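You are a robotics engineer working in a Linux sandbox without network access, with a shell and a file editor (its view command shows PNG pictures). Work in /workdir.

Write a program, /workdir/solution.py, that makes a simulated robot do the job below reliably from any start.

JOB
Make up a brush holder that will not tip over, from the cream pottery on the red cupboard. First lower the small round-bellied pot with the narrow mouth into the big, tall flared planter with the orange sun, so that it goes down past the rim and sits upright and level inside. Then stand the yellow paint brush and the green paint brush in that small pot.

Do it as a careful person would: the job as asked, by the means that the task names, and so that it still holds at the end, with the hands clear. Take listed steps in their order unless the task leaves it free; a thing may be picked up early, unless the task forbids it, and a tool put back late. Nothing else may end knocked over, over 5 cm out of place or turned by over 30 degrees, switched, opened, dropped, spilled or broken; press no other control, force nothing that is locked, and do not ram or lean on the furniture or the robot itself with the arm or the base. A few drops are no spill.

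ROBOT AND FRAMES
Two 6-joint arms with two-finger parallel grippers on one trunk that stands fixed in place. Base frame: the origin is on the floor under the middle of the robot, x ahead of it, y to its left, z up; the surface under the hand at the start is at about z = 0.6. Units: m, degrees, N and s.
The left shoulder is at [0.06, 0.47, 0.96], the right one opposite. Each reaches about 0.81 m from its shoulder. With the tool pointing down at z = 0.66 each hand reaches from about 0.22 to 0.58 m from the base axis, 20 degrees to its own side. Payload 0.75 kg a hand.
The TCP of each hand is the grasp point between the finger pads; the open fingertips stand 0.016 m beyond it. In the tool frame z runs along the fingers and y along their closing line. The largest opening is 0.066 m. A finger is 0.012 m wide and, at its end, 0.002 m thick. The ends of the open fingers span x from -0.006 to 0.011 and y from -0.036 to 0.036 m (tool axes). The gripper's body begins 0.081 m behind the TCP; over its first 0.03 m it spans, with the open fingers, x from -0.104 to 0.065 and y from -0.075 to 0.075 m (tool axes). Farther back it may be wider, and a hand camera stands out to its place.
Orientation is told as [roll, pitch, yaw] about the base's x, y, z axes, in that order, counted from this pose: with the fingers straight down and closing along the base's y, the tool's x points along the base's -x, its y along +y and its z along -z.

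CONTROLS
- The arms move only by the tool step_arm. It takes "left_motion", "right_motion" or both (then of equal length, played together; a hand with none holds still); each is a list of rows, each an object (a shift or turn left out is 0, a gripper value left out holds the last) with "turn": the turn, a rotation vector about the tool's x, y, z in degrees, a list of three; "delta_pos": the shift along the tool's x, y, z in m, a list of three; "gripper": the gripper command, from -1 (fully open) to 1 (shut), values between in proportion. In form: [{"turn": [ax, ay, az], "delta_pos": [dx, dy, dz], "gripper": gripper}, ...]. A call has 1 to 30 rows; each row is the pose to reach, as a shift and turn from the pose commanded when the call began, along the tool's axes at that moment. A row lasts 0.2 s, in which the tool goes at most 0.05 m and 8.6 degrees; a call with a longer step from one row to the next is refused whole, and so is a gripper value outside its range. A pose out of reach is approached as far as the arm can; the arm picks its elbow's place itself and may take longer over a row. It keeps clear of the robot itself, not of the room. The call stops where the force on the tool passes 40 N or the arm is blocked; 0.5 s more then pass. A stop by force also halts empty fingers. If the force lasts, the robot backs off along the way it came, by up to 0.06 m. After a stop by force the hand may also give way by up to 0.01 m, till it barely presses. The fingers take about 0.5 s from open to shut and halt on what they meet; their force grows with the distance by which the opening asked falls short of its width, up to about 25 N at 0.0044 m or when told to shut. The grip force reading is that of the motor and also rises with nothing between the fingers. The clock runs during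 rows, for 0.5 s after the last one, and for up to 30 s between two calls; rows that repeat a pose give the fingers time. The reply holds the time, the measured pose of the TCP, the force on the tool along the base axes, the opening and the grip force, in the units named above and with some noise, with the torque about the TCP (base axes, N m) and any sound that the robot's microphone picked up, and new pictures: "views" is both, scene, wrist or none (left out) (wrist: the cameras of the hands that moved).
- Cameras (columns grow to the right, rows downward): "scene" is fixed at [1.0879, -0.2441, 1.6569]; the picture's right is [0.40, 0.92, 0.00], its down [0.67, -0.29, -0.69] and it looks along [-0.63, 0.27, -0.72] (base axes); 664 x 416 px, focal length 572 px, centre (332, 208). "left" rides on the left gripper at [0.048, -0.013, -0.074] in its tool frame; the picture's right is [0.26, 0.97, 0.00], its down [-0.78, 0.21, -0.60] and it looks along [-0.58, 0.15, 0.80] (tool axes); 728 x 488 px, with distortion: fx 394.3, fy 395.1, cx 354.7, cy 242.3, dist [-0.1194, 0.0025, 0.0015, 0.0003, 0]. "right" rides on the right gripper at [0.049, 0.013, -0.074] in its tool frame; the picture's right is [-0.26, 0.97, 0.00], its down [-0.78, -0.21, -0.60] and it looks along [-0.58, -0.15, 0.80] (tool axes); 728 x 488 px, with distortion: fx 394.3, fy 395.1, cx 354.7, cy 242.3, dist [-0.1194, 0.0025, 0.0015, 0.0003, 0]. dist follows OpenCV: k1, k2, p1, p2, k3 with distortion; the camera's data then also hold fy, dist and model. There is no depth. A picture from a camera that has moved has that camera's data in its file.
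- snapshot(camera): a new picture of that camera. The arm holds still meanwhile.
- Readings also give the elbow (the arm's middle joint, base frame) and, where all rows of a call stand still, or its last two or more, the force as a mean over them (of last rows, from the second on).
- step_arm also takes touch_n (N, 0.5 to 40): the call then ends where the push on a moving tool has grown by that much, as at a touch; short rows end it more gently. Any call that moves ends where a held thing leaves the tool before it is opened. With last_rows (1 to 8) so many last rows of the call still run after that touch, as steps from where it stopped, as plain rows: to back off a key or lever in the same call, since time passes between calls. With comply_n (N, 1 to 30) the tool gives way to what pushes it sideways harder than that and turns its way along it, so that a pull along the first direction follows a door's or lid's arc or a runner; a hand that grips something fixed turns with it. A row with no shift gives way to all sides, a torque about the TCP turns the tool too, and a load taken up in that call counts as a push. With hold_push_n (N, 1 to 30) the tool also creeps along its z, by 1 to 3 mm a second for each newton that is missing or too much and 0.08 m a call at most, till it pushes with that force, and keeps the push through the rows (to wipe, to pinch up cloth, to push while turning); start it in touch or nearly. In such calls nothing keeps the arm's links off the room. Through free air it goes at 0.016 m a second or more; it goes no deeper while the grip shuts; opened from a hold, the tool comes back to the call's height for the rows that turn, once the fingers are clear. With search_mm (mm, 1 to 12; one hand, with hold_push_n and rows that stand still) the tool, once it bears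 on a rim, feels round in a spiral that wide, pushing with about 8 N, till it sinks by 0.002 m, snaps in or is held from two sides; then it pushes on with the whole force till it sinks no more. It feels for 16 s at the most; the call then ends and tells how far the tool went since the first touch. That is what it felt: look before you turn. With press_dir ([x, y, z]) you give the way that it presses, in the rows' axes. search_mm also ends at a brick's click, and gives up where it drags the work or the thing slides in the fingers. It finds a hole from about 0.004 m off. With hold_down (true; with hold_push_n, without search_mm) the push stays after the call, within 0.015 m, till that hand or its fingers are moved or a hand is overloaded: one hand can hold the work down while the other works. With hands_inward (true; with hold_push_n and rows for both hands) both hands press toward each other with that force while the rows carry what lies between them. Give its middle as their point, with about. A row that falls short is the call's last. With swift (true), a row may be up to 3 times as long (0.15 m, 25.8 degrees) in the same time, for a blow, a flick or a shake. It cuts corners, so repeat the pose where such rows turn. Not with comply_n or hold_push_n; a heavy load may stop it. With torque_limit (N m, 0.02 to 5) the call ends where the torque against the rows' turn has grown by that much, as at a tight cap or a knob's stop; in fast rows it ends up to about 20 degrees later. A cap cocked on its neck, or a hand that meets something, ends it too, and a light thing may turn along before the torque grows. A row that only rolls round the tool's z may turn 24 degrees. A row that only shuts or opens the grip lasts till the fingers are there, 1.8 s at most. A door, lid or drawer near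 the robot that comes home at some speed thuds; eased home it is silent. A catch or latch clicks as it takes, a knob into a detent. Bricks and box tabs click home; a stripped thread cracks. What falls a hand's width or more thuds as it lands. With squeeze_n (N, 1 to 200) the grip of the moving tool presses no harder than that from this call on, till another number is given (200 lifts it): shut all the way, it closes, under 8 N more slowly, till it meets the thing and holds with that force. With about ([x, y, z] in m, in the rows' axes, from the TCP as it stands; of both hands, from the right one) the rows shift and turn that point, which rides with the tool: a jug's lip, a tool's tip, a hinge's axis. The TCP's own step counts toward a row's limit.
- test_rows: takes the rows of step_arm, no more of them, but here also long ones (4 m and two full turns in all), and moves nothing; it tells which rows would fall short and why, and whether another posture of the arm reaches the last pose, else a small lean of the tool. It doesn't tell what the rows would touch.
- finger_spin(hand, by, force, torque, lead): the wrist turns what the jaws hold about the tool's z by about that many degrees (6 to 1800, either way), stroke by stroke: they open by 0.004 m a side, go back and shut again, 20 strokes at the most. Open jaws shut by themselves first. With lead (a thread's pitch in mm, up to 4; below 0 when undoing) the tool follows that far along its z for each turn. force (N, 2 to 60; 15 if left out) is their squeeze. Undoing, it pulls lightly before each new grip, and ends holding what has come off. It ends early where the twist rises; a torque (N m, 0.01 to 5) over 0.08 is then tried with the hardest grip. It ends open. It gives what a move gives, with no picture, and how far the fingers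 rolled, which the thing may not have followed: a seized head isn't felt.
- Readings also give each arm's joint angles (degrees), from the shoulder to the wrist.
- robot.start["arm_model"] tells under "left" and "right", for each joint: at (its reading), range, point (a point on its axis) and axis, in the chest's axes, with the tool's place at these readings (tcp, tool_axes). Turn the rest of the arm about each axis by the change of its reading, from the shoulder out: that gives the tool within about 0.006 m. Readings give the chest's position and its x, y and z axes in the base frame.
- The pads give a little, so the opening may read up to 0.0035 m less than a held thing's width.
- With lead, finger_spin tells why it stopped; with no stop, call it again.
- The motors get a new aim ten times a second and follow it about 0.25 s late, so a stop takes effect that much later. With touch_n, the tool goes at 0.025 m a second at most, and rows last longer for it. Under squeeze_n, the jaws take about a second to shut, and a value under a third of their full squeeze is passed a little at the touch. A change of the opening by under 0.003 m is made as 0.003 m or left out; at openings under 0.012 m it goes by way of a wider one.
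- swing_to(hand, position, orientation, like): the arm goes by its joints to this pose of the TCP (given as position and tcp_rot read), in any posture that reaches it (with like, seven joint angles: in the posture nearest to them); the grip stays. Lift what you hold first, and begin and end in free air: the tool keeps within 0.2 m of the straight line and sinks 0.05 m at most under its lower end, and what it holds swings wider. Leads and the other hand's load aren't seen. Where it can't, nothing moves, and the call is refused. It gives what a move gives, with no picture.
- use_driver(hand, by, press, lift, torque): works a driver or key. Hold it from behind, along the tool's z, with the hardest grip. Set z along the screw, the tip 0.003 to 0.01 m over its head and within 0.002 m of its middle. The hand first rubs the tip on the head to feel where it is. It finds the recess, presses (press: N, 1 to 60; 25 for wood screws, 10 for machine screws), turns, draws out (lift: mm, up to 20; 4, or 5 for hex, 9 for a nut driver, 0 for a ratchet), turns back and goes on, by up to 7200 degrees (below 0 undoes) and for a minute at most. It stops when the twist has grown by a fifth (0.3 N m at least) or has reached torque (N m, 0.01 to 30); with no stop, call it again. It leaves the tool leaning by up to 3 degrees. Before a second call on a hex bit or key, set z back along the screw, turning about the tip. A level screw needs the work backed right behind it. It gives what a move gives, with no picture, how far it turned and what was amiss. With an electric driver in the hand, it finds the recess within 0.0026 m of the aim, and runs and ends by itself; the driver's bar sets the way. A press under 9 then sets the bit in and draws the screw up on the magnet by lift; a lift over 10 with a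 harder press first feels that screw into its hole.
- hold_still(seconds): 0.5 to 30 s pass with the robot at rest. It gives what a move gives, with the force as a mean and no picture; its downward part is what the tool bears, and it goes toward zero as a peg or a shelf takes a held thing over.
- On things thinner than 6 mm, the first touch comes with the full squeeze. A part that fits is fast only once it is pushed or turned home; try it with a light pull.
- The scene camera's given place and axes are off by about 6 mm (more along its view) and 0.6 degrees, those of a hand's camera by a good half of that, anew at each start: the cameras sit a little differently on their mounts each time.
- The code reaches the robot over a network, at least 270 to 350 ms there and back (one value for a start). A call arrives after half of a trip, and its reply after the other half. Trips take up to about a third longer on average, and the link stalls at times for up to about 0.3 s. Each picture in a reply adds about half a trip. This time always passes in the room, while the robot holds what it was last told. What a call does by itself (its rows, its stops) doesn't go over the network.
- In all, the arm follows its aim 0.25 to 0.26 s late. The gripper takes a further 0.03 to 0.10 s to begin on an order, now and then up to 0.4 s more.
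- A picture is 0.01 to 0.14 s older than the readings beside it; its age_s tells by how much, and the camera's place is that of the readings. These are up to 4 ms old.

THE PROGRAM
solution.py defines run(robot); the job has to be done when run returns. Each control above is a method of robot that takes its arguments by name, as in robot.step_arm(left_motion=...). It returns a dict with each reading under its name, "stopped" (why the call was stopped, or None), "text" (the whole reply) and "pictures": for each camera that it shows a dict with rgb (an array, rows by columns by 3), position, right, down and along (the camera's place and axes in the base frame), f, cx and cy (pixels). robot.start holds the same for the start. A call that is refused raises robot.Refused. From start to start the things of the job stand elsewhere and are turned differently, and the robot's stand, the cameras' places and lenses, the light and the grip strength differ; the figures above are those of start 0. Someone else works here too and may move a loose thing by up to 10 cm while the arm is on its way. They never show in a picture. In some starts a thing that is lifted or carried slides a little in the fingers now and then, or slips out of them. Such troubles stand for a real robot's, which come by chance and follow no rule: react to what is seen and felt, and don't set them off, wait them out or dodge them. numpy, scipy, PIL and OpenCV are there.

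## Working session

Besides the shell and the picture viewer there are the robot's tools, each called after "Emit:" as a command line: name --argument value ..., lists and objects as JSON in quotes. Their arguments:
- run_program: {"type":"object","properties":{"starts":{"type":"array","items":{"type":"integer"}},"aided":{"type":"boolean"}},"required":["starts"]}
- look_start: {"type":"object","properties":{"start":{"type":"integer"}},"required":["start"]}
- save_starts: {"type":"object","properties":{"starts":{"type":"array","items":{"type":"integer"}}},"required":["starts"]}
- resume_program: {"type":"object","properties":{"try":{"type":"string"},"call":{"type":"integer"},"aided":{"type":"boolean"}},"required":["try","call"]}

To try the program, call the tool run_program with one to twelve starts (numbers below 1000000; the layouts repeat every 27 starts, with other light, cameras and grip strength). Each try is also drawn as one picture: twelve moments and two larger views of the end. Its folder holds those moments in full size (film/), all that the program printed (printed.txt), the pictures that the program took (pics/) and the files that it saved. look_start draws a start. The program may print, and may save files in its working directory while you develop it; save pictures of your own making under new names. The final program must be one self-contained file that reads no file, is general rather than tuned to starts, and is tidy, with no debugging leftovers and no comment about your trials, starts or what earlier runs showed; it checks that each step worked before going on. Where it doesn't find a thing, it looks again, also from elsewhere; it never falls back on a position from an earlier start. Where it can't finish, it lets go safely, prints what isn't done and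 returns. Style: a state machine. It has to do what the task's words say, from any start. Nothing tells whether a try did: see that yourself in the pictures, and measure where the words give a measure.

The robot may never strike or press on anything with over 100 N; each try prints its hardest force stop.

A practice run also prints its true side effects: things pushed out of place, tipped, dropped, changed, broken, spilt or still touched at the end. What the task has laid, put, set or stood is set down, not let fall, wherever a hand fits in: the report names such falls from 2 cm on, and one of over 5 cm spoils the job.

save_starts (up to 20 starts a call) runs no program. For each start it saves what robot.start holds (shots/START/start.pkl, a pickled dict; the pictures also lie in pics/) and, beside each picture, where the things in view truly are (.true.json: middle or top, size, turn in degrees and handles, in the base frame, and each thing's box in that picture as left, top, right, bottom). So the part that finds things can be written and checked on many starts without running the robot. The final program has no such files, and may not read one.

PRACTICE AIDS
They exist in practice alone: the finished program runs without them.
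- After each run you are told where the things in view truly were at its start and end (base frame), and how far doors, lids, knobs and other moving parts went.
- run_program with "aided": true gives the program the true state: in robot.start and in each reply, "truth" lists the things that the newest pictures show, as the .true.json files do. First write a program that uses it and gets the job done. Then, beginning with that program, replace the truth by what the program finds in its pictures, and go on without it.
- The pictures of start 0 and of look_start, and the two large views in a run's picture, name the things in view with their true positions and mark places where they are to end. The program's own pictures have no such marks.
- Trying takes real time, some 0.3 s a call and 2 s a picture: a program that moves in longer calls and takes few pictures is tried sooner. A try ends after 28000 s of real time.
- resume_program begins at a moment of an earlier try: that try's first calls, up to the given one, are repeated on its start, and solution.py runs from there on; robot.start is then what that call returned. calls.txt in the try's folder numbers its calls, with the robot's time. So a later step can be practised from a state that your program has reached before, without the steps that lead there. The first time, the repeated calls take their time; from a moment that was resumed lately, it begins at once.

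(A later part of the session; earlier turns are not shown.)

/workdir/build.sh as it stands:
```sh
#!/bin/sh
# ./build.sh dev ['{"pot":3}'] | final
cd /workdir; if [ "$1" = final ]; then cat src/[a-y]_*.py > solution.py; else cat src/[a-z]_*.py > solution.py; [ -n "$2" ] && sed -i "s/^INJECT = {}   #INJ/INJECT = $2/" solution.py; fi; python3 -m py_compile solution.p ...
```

```bash
cd /workdir && cat src/c_things.py src/d_world.py
```

```text
# ---------------------------------------------------------------- the things and how they look

TOP = 0.6                          # height of the cupboard's top
TOP_DEPTH = 0.40
SHELF_Z = (0.995, 1.021)           # the shelf begins above the top's back edge
WALL_GAP = 0.145                   # from the back edge to the wall
BEAM_FRONT, BEAM_Z, BEAM_SIDE = 0.183, (0.775, 0.833), 0.595
WALL, FLOOR = 0.005, 0.007         # thickness of the pottery
POT_MIDDLE = 0.041                 # height of the pot's middle, however it lies
REST_TILTS = (0, 70 * DEG, 100 * DEG)

# A feature is a set of points on a thing, each with the direction in which the picture is searched.
# `bend` tells how they move with the thing's shape terms. `respond` scores positions shifted by so
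# many pixels, and `rough` does the same in a blurred picture, in units of the blur.
Feature = namedtuple("Feature", "points bend normal respond rough")


class Thing:
    """Something with a pose in the base frame or, while it is held, in a hand's frame."""

    def __init__(self, name):
        self.name = name
        self.pose = None
        self.hand = None               # the hand that holds it
        self.inside = None             # the vessel that it stands in or leans on

    def __str__(self):
        return f"the {self.name}"

    @property
    def known(self):
        return self.pose is not None

    @property
    def on_top(self):
        return self.hand is None and self.inside is None


class Vessel(Thing):
    """Hand-made pottery: a body of revolution with a few harmonics of unknown phase on it."""

    LEVELS = np.array([0, .05, .12, .22, .35, .5, .65, .8, .92, .98, 1])
    AROUND = np.arange(48) * 2 * np.pi / 48

    def __init__(self, name, height, radii, foot_waves, lip_waves, rim_waves):
        super().__init__(name)
        self.height, self.radii = height / 1000, np.array(radii) / 1000
        self.zs, self.radius, self.mouth = self.LEVELS * self.height, self.radii.max(), self.radii[-1] - WALL
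        t = np.r_[self.LEVELS, 1][:, None, None]
        radii, out = np.r_[self.radii, self.mouth][:, None, None], heading(self.AROUND)
        self.rings = radii * out + t * self.height * UP
        swell = ((1 - t) * self.harmonics(foot_waves) + t * self.harmonics(lip_waves)) / 100
        self.bends = (radii * out)[..., None] * swell[:, :, None] \
            + UP[:, None] * (t * t * self.harmonics(rim_waves) / 1000)[:, :, None]
        self.gaps = self.gap_table()

    def harmonics(self, waves):
        columns = []
        for k, (a, b) in enumerate(np.reshape(waves, (4, 2)), 1):
            c, s = np.cos(k * self.AROUND), np.sin(k * self.AROUND)
            columns += [a * c + b * s, a * s - b * c]
        return np.stack(columns, -1)

    def gap_table(self):
        """Distance to the wall by radius (columns) and height (rows), in millimetre steps."""
        z = np.arange(0.002, self.height - 0.001, 0.001)
        wall = np.c_[np.interp(z, self.zs, self.radii) - WALL / 2, z]
        floor = [(r, FLOOR / 2) for r in np.arange(0, self.radii[0], 0.001)]
        free = np.ones((300, 200), "u1")
        for r, h in np.vstack([wall, floor]):
            free[int(round(1000 * h)) + 80, int(round(1000 * r))] = 0
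        return cv2.distanceTransform(free, cv2.DIST_L2, cv2.DIST_MASK_PRECISE) / 1000 - 0.0035

    def gap(self, local):
        """Distance of points in the vessel's frame from its wall."""
        r, z = 1000 * np.hypot(local[..., 0], local[..., 1]), 1000 * local[..., 2] + 80
        return self.gaps[np.clip(z + 0.5, 0, 299).astype(int), np.minimum(r + 0.5, 199).astype(int)]

    def spheres(self):
        ring = heading(np.arange(12) * np.pi / 6)
        levels = np.arange(0.012, self.height, 0.02)
        centres = [(np.interp(z, self.zs, self.radii) - 0.011) * ring + z * UP for z in levels]
        return np.vstack(centres), np.full(12 * len(levels), 0.012)

    def hides(self, local, eye, margin):
        """Whether the wall lies between the eye and points, all in the vessel's frame."""
        rise = eye[2] - local[:, 2:]
        t = (self.zs - local[:, 2:]) / np.where(np.abs(rise) < 1e-6, 1e-6, rise)
        r = length(local[:, None, :2] + t[..., None] * (eye[:2] - local[:, None, :2]))
        inside = (local[:, 2] < self.height) & (length(local[:, :2]) < np.interp(local[:, 2], self.zs, self.radii))
        crosses = (t > 0) & (t < 1) & (r < self.radii + margin)
        through_mouth = crosses[:, -1] & (r[:, -1] < self.mouth - margin) & (local[:, 2] > 0)
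        return np.where(inside, ~through_mouth, crosses.any(1))

    def facing(self, seen):
        """The cosine of the angle at which a camera looks into the mouth, given poses in its frame."""
        return -(unit(seen.p + self.height * seen.axis) * seen.axis).sum(-1)

    def outline(self, view, seen, waves, spacing=5):
        """Points along the silhouette, their shape terms and outward directions in the picture."""
        mesh, bends = self.rings[:-1].reshape(-1, 3), self.bends[:-1].reshape(-1, 3, 8)
        points = seen.apply(mesh + bends @ waves)
        flat = points[:, :2] / np.maximum(points[:, 2:], 0.01)
        a = cv2.convexHull(flat.astype("f4"), returnPoints=False)[:, 0]
        b = np.roll(a, -1)
        sides = length(flat[b] - flat[a]) * view.f[0]
        run = np.r_[0, np.cumsum(sides)]
        count = int(np.clip(run[-1] / spacing, 24, 140))
        t = (np.arange(count) + 0.5) / count * run[-1]
        i = np.searchsorted(run, t) - 1
        f = ((t - run[i]) / sides[i])[:, None]
        local = mesh[a[i]] * (1 - f) + mesh[b[i]] * f
        bend = bends[a[i]] * (1 - f[..., None]) + bends[b[i]] * f[..., None]
        return local, bend, ring_normals(view.pixels(seen.apply(local + bend @ waves)))

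    def features(self, view, seen, waves):
        def silhouette(at, _):
            behind = at("red", 3.5) * at("red", 5) if self.hand is None else 1 - at("dark", 3.5)
            return (at("light", -1) - at("light", 1)) * at("cream", -2.5) * behind / 40

        def lip(at, _):
            bright, dim = at("light", 1.2), at("light", -1.2)
            return 5 * (bright - dim) / (bright + 10) * (1 - at("dark", -3)) * (1 - at("red", -3)) * (1 - at("red", 2))

        def rough_silhouette(at, _):
            return at("cream", -1.5) * at("red", 1.5)

        found = [] if self.inside else [Feature(*self.outline(view, seen, waves), silhouette, rough_silhouette)]
        if self.name == "pot" and self.facing(seen) > 0.2:
            ring, bend = self.rings[-1], self.bends[-1]
            normals = ring_normals(view.pixels(seen.apply(ring + bend @ waves)))
            found.append(Feature(ring, bend, normals, lip, rough_lip))
        return found

    def probes(self, view, seen, waves):
        """Points that must show the vessel's colour, a little inside its silhouette."""
        local, bend, _ = self.outline(view, seen, waves, spacing=12)
        inset = 0.003 + 2 * seen.p[2] / view.f[0]
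        local = local + bend @ waves
        return local + inset * unit(UP * self.height / 2 - local)

    def colour(self, view, u):
        return np.maximum(view.at("cream", u), view.at("blue", u) if self.name == "cup" else 0)


def rough_lip(at, _):
    """The mouth is darker and warmer in colour than the rim around it."""
    bright, dim = at("light", 1.2), at("light", -1.2)
    contrast = 2 * (bright - dim) / (bright + 10) + 4 * (at("paint", -1.2) - at("paint", 1.2))
    return np.clip(contrast, -1, 1.5) * at("cream", -1.5)


def ring_normals(u):
    """Outward directions along closed curves in the picture."""
    normal = unit(np.roll(u, -1, -2) - np.roll(u, 1, -2))[..., ::-1] * [1, -1]
    return normal * np.sign(((u - u.mean(-2, keepdims=True)) * normal).sum((-2, -1), keepdims=True))


class Brush(Thing):
    """A paint brush; its z axis runs from the handle's end to the bristles."""

    LENGTH, HANDLE, FERRULE, RADIUS = 0.18, 0.129, 0.155, 0.004
    STATIONS = np.linspace(0.008, 0.122, 16)
    height = LENGTH

    def __str__(self):
        return f"the {self.name} brush"

    def thickness(self, s):
        return np.interp(s, [0, 0.10, self.HANDLE], [0.0023, 0.0042, 0.0038])

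    def spheres(self):
        return np.linspace(0.003, self.LENGTH - 0.003, 16)[:, None] * UP, np.full(16, self.RADIUS)

    def gap(self, local):
        along = local[..., 2] - np.clip(local[..., 2], 0, self.LENGTH)
        return np.sqrt(local[..., 0] ** 2 + local[..., 1] ** 2 + along ** 2) - self.RADIUS

    def features(self, view, seen, waves):
        tint = "paint" if self.on_top else self.name

        def across(at, scale):
            half = self.thickness(self.STATIONS)[:, None] * scale
            core = np.mean([at(tint, k * half) for k in np.linspace(-1, 1, 7)], 0)
            return 3 * (core - np.maximum(at(tint, -1.3 * half - 2), at(tint, 1.3 * half + 2)))

        def ends(at, scale):
            beyond = np.maximum(at("dark", 2 + 0.002 * scale), at("dark", 2 + 0.005 * scale))
            fall = at(tint, -1.5) - at(tint, 1.5)
            return 3 * fall * ramp(at(tint, -1.5) - 1.5 * at(tint, 3 + 0.004 * scale), 0, 0.1) * (1 - beyond)

        def rough_handle(at, scale):
            aside = 2 + 0.006 * scale
            ridge = 2 * at(self.name, 0) - at(self.name, -aside) - at(self.name, aside)
            return ridge / np.minimum(0.003 * scale, 1)

        def rough_ends(at, _):
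            return 6 * (at(self.name, -1.5) - at(self.name, 1.5))

        def tangents(points):
            return unit(view.pixels(seen.apply(points + 0.001 * UP)) - view.pixels(seen.apply(points)))

        line, tips = self.STATIONS[:, None] * UP, np.array([0, self.HANDLE])[:, None] * UP
        return [Feature(line, None, tangents(line)[:, ::-1] * [1, -1], across, rough_handle),
                Feature(tips, None, tangents(tips) * [[-1], [1]], ends, rough_ends)]

    def probes(self, view, seen, waves):
        return np.r_[self.STATIONS, np.linspace(0.138, 0.162, 5)][:, None] * UP

    def colour(self, view, u):
        return ramp(view.at("paint", u), 0.2, 0.35)


class Fingers(Thing):
    """A hand's own fingers, whose edges tell how its camera sits on the mount."""

    CORNERS = np.array([[13.7, 15.6, -14], [7.6, 0.4, 18], [-2.1, 0, 16.8], [-12.9, 2.9, -14]]) / 1000
    SIDES = (np.linspace(0.35, 0.95, 10), np.linspace(0.25, 0.75, 5), np.linspace(0.08, 0.95, 12))

    def __init__(self, hand):
        super().__init__(hand + " fingers")
        self.hand, self.pose = hand, Pose(np.zeros(3), np.eye(3))

    def corners(self, view, side):
        return (self.CORNERS + [0, view.readings[self.hand].width / 2, 0]) * [1, side, 1]

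    def blot_out(self, view, seen):
        """Marks the fingers in their own camera's picture, where they may mirror the red top."""
        for side in (-1, 1):
            u = view.pixels(seen.apply(self.corners(view, side)))
            u[[0, 3]] += 8 * (u[[0, 3]] - u[[1, 2]])
            for name in ("red", "bare", "ground"):
                cv2.fillPoly(view.maps[name], [np.round(u).astype("i4")], 0)

    def features(self, view, seen, waves):
        def edge(at, _):
            return np.minimum((at("shade", 1.5) - at("shade", -1.5)) / 3, 1.5) * (at("shade", -2) < 8)

        def rough(at, _):
            return np.clip(at("shade", 1.5) - at("shade", -1.5), -2, 3) / 3

        points, normals = [], []
        for side in (-1, 1):
            corners = self.corners(view, side)
            for a, b, t in zip(corners, corners[1:], self.SIDES):
                points.append(a + t[:, None] * (b - a))
                along = unit(view.pixels(seen.apply(points[-1] + 0.01 * (b - a))) - view.pixels(seen.apply(points[-1])))
                normals.append(along[:, ::-1] * [-side, side])
        return [Feature(np.vstack(points), None, np.vstack(normals), edge, rough)]


def make_things():
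    things = [
        Vessel("pot", 79.6, [30.1, 33.7, 38.3, 42.6, 45.9, 47.3, 47.2, 45.1, 41.9, 39.8, 39.0],
               [-2.8, -2.2, 1.6, 0.5, -0.6, 1.9, -0.9, 0.3], [-2.2, -0.2, -0.3, 2.8, 2.2, 0.8, -0.2, 0.1],
               [-0.6, -0.2, -0.6, 0.5, -1.4, 1.4, 0.2, -0.2]),
        Vessel("planter", 109.6, [50.0, 50.9, 53.0, 54.9, 57.5, 60.4, 63.3, 66.2, 68.5, 69.6, 71.1],
               [1.2, 0.2, 0.0, -0.4, 0.5, 0.2, 0.1, 0.1], [-0.7, 0.6, 3.0, 0.0, -0.9, -2.6, -0.8, 0.3],
               [1.4, -0.5, 1.8, -0.2, -3.0, -2.0, 0.4, -0.2]),
        Vessel("bowl", 67.9, [33.6, 37.1, 41.6, 46.6, 52.5, 57.9, 61.4, 63.6, 64.9, 65.0, 65.1],
               [-2.8, 3.0, -2.3, 0.9, -0.4, 1.4, 1.5, 0.3], [-3.2, -0.6, 2.1, 2.9, 2.1, 0.2, -0.6, 0.1],
               [0.1, 0.3, -0.7, 0.2, -1.5, -1.3, 0.4, 0.0]),
        Vessel("cup", 65.7, [31.9, 32.1, 32.7, 33.9, 35.3, 37.1, 38.8, 40.6, 41.9, 43.2, 43.4],
               [-3.9, -0.1, 2.1, -1.0, -0.9, 0.0, 0.1, -0.3], [-5.4, 0.6, 2.3, -3.3, 1.4, 1.1, -2.1, -0.6],
               [-1.2, 0.2, -1.6, -0.5, -1.6, 0.2, 1.2, 0.3]),
        Brush("yellow"), Brush("green")]
    return {thing.name: thing for thing in things}


# ---------------------------------------------------------------- the estimate of the world

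def top_points(step, z=TOP):
    """A grid over all of the level that the top can take up, as rows by columns by 3."""
    x, y = np.meshgrid(np.arange(0.05, 0.85, step), np.arange(-0.8, 0.8, step), indexing="ij")
    return np.stack([x, y, np.full_like(x, z)], -1)


CELLS = top_points(0.01)
DRIFT = np.r_[[0.0013] * 3, [0.3 * DEG] * 3]   # part of a tool's error that changes with the posture


class World:
    """Kalman filter over the errors of the cameras and arms and over the poses of the things."""

    def __init__(self):
        self.things = make_things()
        self.fingers = {hand: Fingers(hand) for hand in HANDS}
        self.readings, self.mounts = {}, {}
        self.back = None               # the top's back edge: its normal and its distance
        self.back_seen = None          # how well a picture showed it, that picture, and two sight lines to it
        self.upset = False             # whether something may have fallen since it was last looked at
        self.lost_at = None            # where the planter stood when it was last lost from sight
        self.bare = np.zeros(CELLS.shape[:2], bool)
        self.random = np.random.default_rng(0)
        spreads = {"scene": np.r_[0.003, 0.003, 0.010, [0.4 * DEG] * 3]}
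        for hand in HANDS:
            spreads[hand, "joints"] = np.array([1, 0.7, 1, 1.5, 2.5, 4]) * DEG
            spreads[hand, "mount"] = np.r_[0.0025, 0.0025, 0.005, [0.3 * DEG] * 3]
            spreads[hand, "offset"] = np.full(3, 0.002)
            spreads[hand, "drift"] = DRIFT
        for name in self.things:
            spreads[name] = np.zeros(6)
            spreads[name, "waves"] = np.full(8 if isinstance(self.things[name], Vessel) else 0, 0.7)
        ends = np.cumsum([len(s) for s in spreads.values()])
        self.at = {key: slice(end - len(s), end) for (key, s), end in zip(spreads.items(), ends)}
        self.P = np.diag(np.concatenate(list(spreads.values())) ** 2)
        self.x = np.zeros(len(self.P))
        self.x[self.at["scene"]][2] = 0.006

    # poses for the estimate, or for a batch of states X

    def error(self, key, X=None):
        e = (self.x if X is None else X)[..., self.at[key]]
        return Pose(e[..., :3], rot(e[..., 3:]))

    def tool(self, hand, reading=None, X=None):
        """Where the tool truly is when the motors give this reading."""
        X, reading = self.x if X is None else X, reading or self.readings[hand]
        bent = tool_at(hand, reading.q + X[..., self.at[hand, "joints"]])
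        pose = bent @ tool_at(hand, reading.q).inv() @ reading.pose
        drift = self.error((hand, "drift"), X)
        return Pose(pose.p + drift.p, drift.R @ pose.R) @ Pose(X[..., self.at[hand, "offset"]], np.eye(3))

    def joints(self, hand):
        return inverse(hand, self.tool(hand))

    def motor_joints(self, hand, q):
        """What the motors have to read for the arm to stand at the true joint vectors q."""
        pose = tool_at(hand, q) @ Pose(-self.x[self.at[hand, "offset"]], np.eye(3))
        drift = self.error((hand, "drift"))
        exact = inverse(hand, Pose(pose.p - drift.p, drift.R.T @ pose.R))
        return np.where(np.abs(exact - q).max(-1, keepdims=True) < 0.3, exact, q) - self.x[self.at[hand, "joints"]]

    def camera(self, view, X=None):
        if view.camera == "scene":
            return view.given @ self.error("scene", X)
        reading = view.readings[view.camera]
        mount = self.mounts.setdefault(view.camera, reading.pose.inv() @ view.given)
        return self.tool(view.camera, reading, X) @ mount @ self.error((view.camera, "mount"), X)

    def local(self, thing, X=None):
        """A thing's pose in the frame of what carries it."""
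        if thing.name not in self.at:
            return thing.pose
        e = self.error(thing.name, X)
        return Pose(thing.pose.p + e.p, e.R @ thing.pose.R)

    def where(self, thing, view=None, X=None):
        if thing.hand is None:
            return self.local(thing, X)
        return self.tool(thing.hand, view and view.readings[thing.hand], X) @ self.local(thing, X)

    def middle(self, thing):
        pose = self.where(thing)
        return pose.p + pose.axis * thing.height / 2

    def waves(self, thing, X=None):
        return (self.x if X is None else X)[..., self.at.get((thing.name, "waves"), slice(0))]

    def is_bare(self, points):
        """Whether some picture has shown the bare top under these points."""
        i, j = (np.round((points[..., k] - CELLS[0, 0, k]) / 0.01).astype(int) for k in (0, 1))
        return self.bare[np.clip(i, 0, len(self.bare) - 1), np.clip(j, 0, self.bare.shape[1] - 1)]

    def inset(self, points):
        """How far points are inside the top's front and back edges."""
        depth = self.back[1] - points @ self.back[0]
        return np.minimum(depth, TOP_DEPTH - depth)

    def beyond_lost(self, points):
        """How far points are from all that the planter and its contents may take up while it is lost."""
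        planter = self.things["planter"]
        if planter.known or self.lost_at is None:
            return 1
        offset = points - self.lost_at
        return corner_gap(length(offset[..., :2]) - planter.radius - 0.08, offset[..., 2] - Brush.LENGTH)

    def vessels(self):
        return [t for t in self.things.values() if t.known and isinstance(t, Vessel)]

    def contents(self, vessel):
        return [t for t in self.things.values() if t.inside and vessel in (t.inside, t.inside.inside)]

    # changes of the world

    def reset(self, key, covariance):
        block = self.at[key]
        self.x[block], self.P[block], self.P[:, block] = 0, 0, 0
        self.P[block, block] = covariance

    def put(self, thing, pose, shift, turn, hand=None, inside=None, pivot=None):
        """Sets a thing's pose with fresh spreads of position and of rotation about a pivot."""
        thing.pose, thing.hand, thing.inside = pose, hand, inside
        self.reset(thing.name, 0)
        self.loosen(thing, shift, turn, pivot)

    def loosen(self, thing, shift, turn=(0, 0, 0), pivot=None):
        """Widens the spread of a pose; `shift` and `turn` are spreads by axis or rows of directions."""
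        shift, turn = (np.diag(a) if np.ndim(a) == 1 else np.array(a) for a in (shift, turn))
        arm = np.zeros(3) if pivot is None else self.local(thing).p - pivot
        modes = np.block([[shift, 0 * shift], [np.cross(turn, arm), turn]])
        self.P[self.at[thing.name], self.at[thing.name]] += modes.T @ modes

    def put_on_top(self, thing, pose, spread):
        self.forget(thing)
        middle = pose.p + pose.axis * thing.height / 2
        if isinstance(thing, Brush):
            pose = lying(middle, bearing(pose.axis))
            self.put(thing, pose, [spread, spread, 0.0003], [0, 0, 10 * spread], pivot=np.r_[middle[:2], pose.p[2]])
        elif is_tipped(pose):
            turns = [25 * spread * UP, 3 * DEG * pose.R[:, 1], 0 * UP]
            self.put(thing, pose, [spread, spread, 0.001], turns, pivot=middle)
        else:
            self.put(thing, Pose(np.r_[pose.p[:2], TOP], np.eye(3)), [spread, spread, 0], [0, 0, 0])

    def put_inside(self, thing, pose, vessel):
        """Sets the pose of the pot in the planter, or of a brush that stands in or leans on a vessel."""
        if isinstance(thing, Vessel):
            self.put(thing, pose, [0.003] * 3, np.array([4, 4, 2]) * DEG, None, vessel, pose.p + 0.04 * pose.axis)
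        else:
            self.put(thing, pose, [0.004, 0.004, 0.001], np.full(3, 3 * DEG), None, vessel, pose.p + 0.08 * pose.axis)

    def allow_slide(self, thing):
        """Widens the spread of a held thing's pose by what it can slide and swivel between the pads."""
        if isinstance(thing, Vessel):
            self.loosen(thing, [0.0025, 0.0005, 0.0025], np.array([4, 5, 2]) * DEG, np.zeros(3))
        else:
            shifts = [0.005 * self.local(thing).axis, [0, 0.0003, 0], [0, 0, 0.001]]
            self.loosen(thing, shifts, np.array([0.5, 3, 0.5]) * DEG, np.zeros(3))

    def forget(self, thing):
        thing.pose = thing.hand = thing.inside = None
        self.reset((thing.name, "waves"), np.eye(len(self.waves(thing))) / 2)

    def note_reading(self, hand, reading):
        moved = length(reading.q - self.readings[hand].q) if hand in self.readings else 0
        self.readings[hand] = reading
        self.redraw(hand, moved / 0.8)

    def redraw(self, hand, amount):
        """Lets the posture-bound part of a tool's error fade and be renewed."""
        block, keep = self.at[hand, "drift"], np.exp(-amount)
        self.x[block] *= keep
        self.P[block] *= keep
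        self.P[:, block] *= keep
        self.P[block, block] += (1 - keep ** 2) * np.diag(DRIFT ** 2)

    # what a picture can show

    def hidden(self, points, eye, view=None, but=None, margin=0.003):
        """Whether the beam, the shelf or a vessel lies between the eye and points in the base frame."""
        def level(z):
            t = (z - points[:, 2]) / (eye[2] - points[:, 2] + 1e-9)
            return points + t[:, None] * (eye - points), (t > 0) & (t < 1)

        covered = np.zeros(len(points), bool)
        for z in BEAM_Z:
            p, between = level(z)
            covered |= between & (p[:, 0] < BEAM_FRONT + margin) & (np.abs(p[:, 1]) < BEAM_SIDE)
        if self.back:
            p, between = level(SHELF_Z[1])
            covered |= between & (p @ self.back[0] > self.back[1] - 0.01)
        for vessel in self.vessels():
            if vessel is not but:
                into = self.where(vessel, view).inv()
                covered |= vessel.hides(into.apply(points), into.apply(eye[None])[0], margin)
        return covered

    def visible(self, view, thing, points, X=None):
        """Pixel positions of a thing's points, which of them are in plain view, and pixels per metre."""
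        camera, points = self.camera(view, X), self.where(thing, view, X).apply(points)
        ahead = camera.inv().apply(points)
        u = view.pixels(ahead)
        ok = view.shows(u) & (ahead[:, 2] > 0.03)
        if not isinstance(thing, Fingers):
            ok &= ~self.hidden(points, camera.p, view, but=thing)
        return u, ok, view.f[0] / np.maximum(ahead[:, 2:], 0.03)

    def evidence(self, view, thing):
        """How many of a thing's probe points show its colour, show the bare top, and could be seen."""
        seen = self.camera(view).inv() @ self.where(thing, view)
        if seen.p[2] < 0.02 and isinstance(thing, Vessel):
            return 0, 0, 0
        probes = thing.probes(view, seen, self.waves(thing))
        u, ok, _ = self.visible(view, thing, probes)
        colour = thing.colour(view, u)
        counts = colour, ramp(view.at("bare", u, 1.2), 0.8, 0.95), 1 - view.at("dark", u) * (1 - colour)
        return tuple(float(c[ok].sum()) / len(probes) for c in counts)

    # the filter's update

    def project(self, view, thing, feature, X):
        points = feature.points
        if feature.bend is not None:
            points = points + np.einsum("nik,...k->...ni", feature.bend, self.waves(thing, X))
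        return view.pixels((self.camera(view, X).inv() @ self.where(thing, view, X)).apply(points))

    def gather(self, view, things, x):
        """The features that this state puts in the picture, with their pixels and Jacobians."""
        found, X = [], x + 1e-6 * np.eye(len(x))
        for thing in things:
            seen, waves = self.camera(view, x).inv() @ self.where(thing, view, x), self.waves(thing, x)
            if seen.p[2] < 0.02 and isinstance(thing, Vessel):
                continue
            for feature in thing.features(view, seen, waves):
                points = feature.points if feature.bend is None else feature.points + feature.bend @ waves
                u, ok, scale = self.visible(view, thing, points, x)
                if ok.any():
                    J = ((self.project(view, thing, feature, X) - u) * feature.normal).sum(-1).T / 1e-6
                    found.append((thing, feature, u, ok, scale, J))
        return found

    def align(self, view, things, root):
        """A first guess by random search, for pictures that may lie many pixels off the estimate."""
        x, modes = self.x, root.T
        for blur in (5, 3, 2):
            found = self.gather(view, things, x)
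            if not found:
                break
            X = x + self.random.standard_normal((700, len(modes))) @ modes
            score = np.zeros(len(X))
            for thing, feature, _, ok, scale, _ in found:
                at = view.across(self.project(view, thing, feature, X), feature.normal, blur)
                score += feature.rough(at, scale[:, 0] / blur)[:, ok].sum(1)
            best = X[np.argsort(-score)[:25]]
            x = best[:8].mean(0)
            modes = np.vstack([(best - x) / 6, 0.2 * root.T])
        return x

    def update(self, view, things):
        """Fits the estimate to a picture; returns how many points of each thing matched, and of how many."""
        values, vectors = np.linalg.eigh(self.P)
        root = vectors * np.sqrt(np.maximum(values, 0))
        x, spread, matched = self.x, root, {}
        doubt = [length(J[ok] @ root) for _, _, _, ok, _, J in self.gather(view, things, x)]
        if not doubt:
            return matched
        if np.percentile(np.concatenate(doubt), 70) > 4:
            x = self.align(view, things, root)
        for span in (14, 9, 6, 4, 3):
            rows = []
            for thing, feature, u, ok, scale, J in self.gather(view, things, x):
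                reach = np.minimum(3 + 3 * length(J @ root), np.clip(3 * length(J @ spread), span, 25))
                steps = np.arange(-np.ceil(reach[ok].max()) - 1, reach[ok].max() + 2, 0.5)
                normal = feature.normal[:, None]
                score = feature.respond(view.across(u[:, None] + steps[:, None] * normal, normal), scale)
                offset, good = best_step(score, steps, reach)
                good &= ok
                noise = np.hypot(0.5, (0.0002 if isinstance(thing, Fingers) else 0.0005) * scale[good, 0])
                if len(ok) == 2:
                    noise = 2.5 * noise
                rows.append((thing, ok.sum(), J[good], offset[good], noise, np.maximum(2 * noise, reach[good] / 4)))
            if not sum(len(row[3]) for row in rows):
                return matched
            J, offset, noise, soft = (np.concatenate([row[k] for row in rows]) for k in range(2, 6))
            shared = np.concatenate([np.full(len(row[3]), max(1, len(row[3]) / 10)) for row in rows])
            A, target, residual = J @ root, offset + J @ (x - self.x), offset
            for k in (2, 1, 1, 1):
                weight = 1 / (shared * noise ** 2 * (1 + (residual / (k * soft)) ** 2) ** 2)
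                information = np.eye(len(x)) + A.T @ (A * weight[:, None])
                z = np.linalg.solve(information, A.T @ (weight * target))
                residual = target - A @ z
            x, spread = self.x + root @ z, root @ np.linalg.cholesky(np.linalg.inv(information))
        self.x, self.P = x, spread @ spread.T
        fits = np.split(np.abs(residual) < 2 * noise + 0.5, np.cumsum([len(row[3]) for row in rows]))
        for (thing, count, *_), fit in zip(rows, fits):
            matched[thing.name] = matched.get(thing.name, 0) + np.array([fit.sum(), count])
        return matched


def is_tipped(pose):
    return tilt(pose) > 45 * DEG


def fallen(middle, angle, lean):
    """Poses of the pot at rest on the top, by its middle and the heading and lean of its axis."""
    R = axis_rot(2, angle) @ axis_rot(1, lean)
    return Pose(middle[..., :2] @ np.eye(2, 3) + (TOP + POT_MIDDLE) * UP - POT_MIDDLE * R[..., 2], R)


def pointing(foot, axis):
    """Poses of a brush by its handle's end and its axis; x points down as far as it can."""
    return Pose(foot, axis_rot(2, bearing(axis)) @ axis_rot(1, np.arccos(np.clip(axis[..., 2], -1, 1))))


def lying(middle, angle):
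    """Poses of a brush that lies on the top, by its middle and the heading of its bristles."""
    axis = heading(angle)
    return pointing(middle * [1, 1, 0] + (TOP + Brush.RADIUS) * UP - axis * Brush.LENGTH / 2, axis)
```

```bash
cd /workdir && ./build.sh final && awk 'length > 120 {print FILENAME": "FNR}' solution.py; grep -n -i -E "open\(|pickle|truth|trial|start [0-9]|debug|TODO|imwrite|np\.load" solution.py; python3 -m pyflakes solution.py 2>&1 | head; grep -n "print(" solution.py; cp solution.py old/final_v7.py
```

```text
2397 solution.py
python3.13: No module named pyflakes
1538:def footprint(thing, poses):
1546:    points = footprint(thing, poses)
1567:    points, room = footprint(thing, poses), room_on_top(world, thing, poses)
1699:    extra += 10 * ramp(room, -0.008, -0.028) + 6 * (1 - world.is_bare(footprint(pot, upright)).mean())
1922:                print("Setback:", setback)
2101:            print(f"No way is seen to get {thing} to its place")
2134:            print(f"What is needed for {self.wanted} was not found")
2391:            print("Not done:", "; ".join(undone))
2393:            print("Done: the pot sits in the planter and both brushes stand in it")
```

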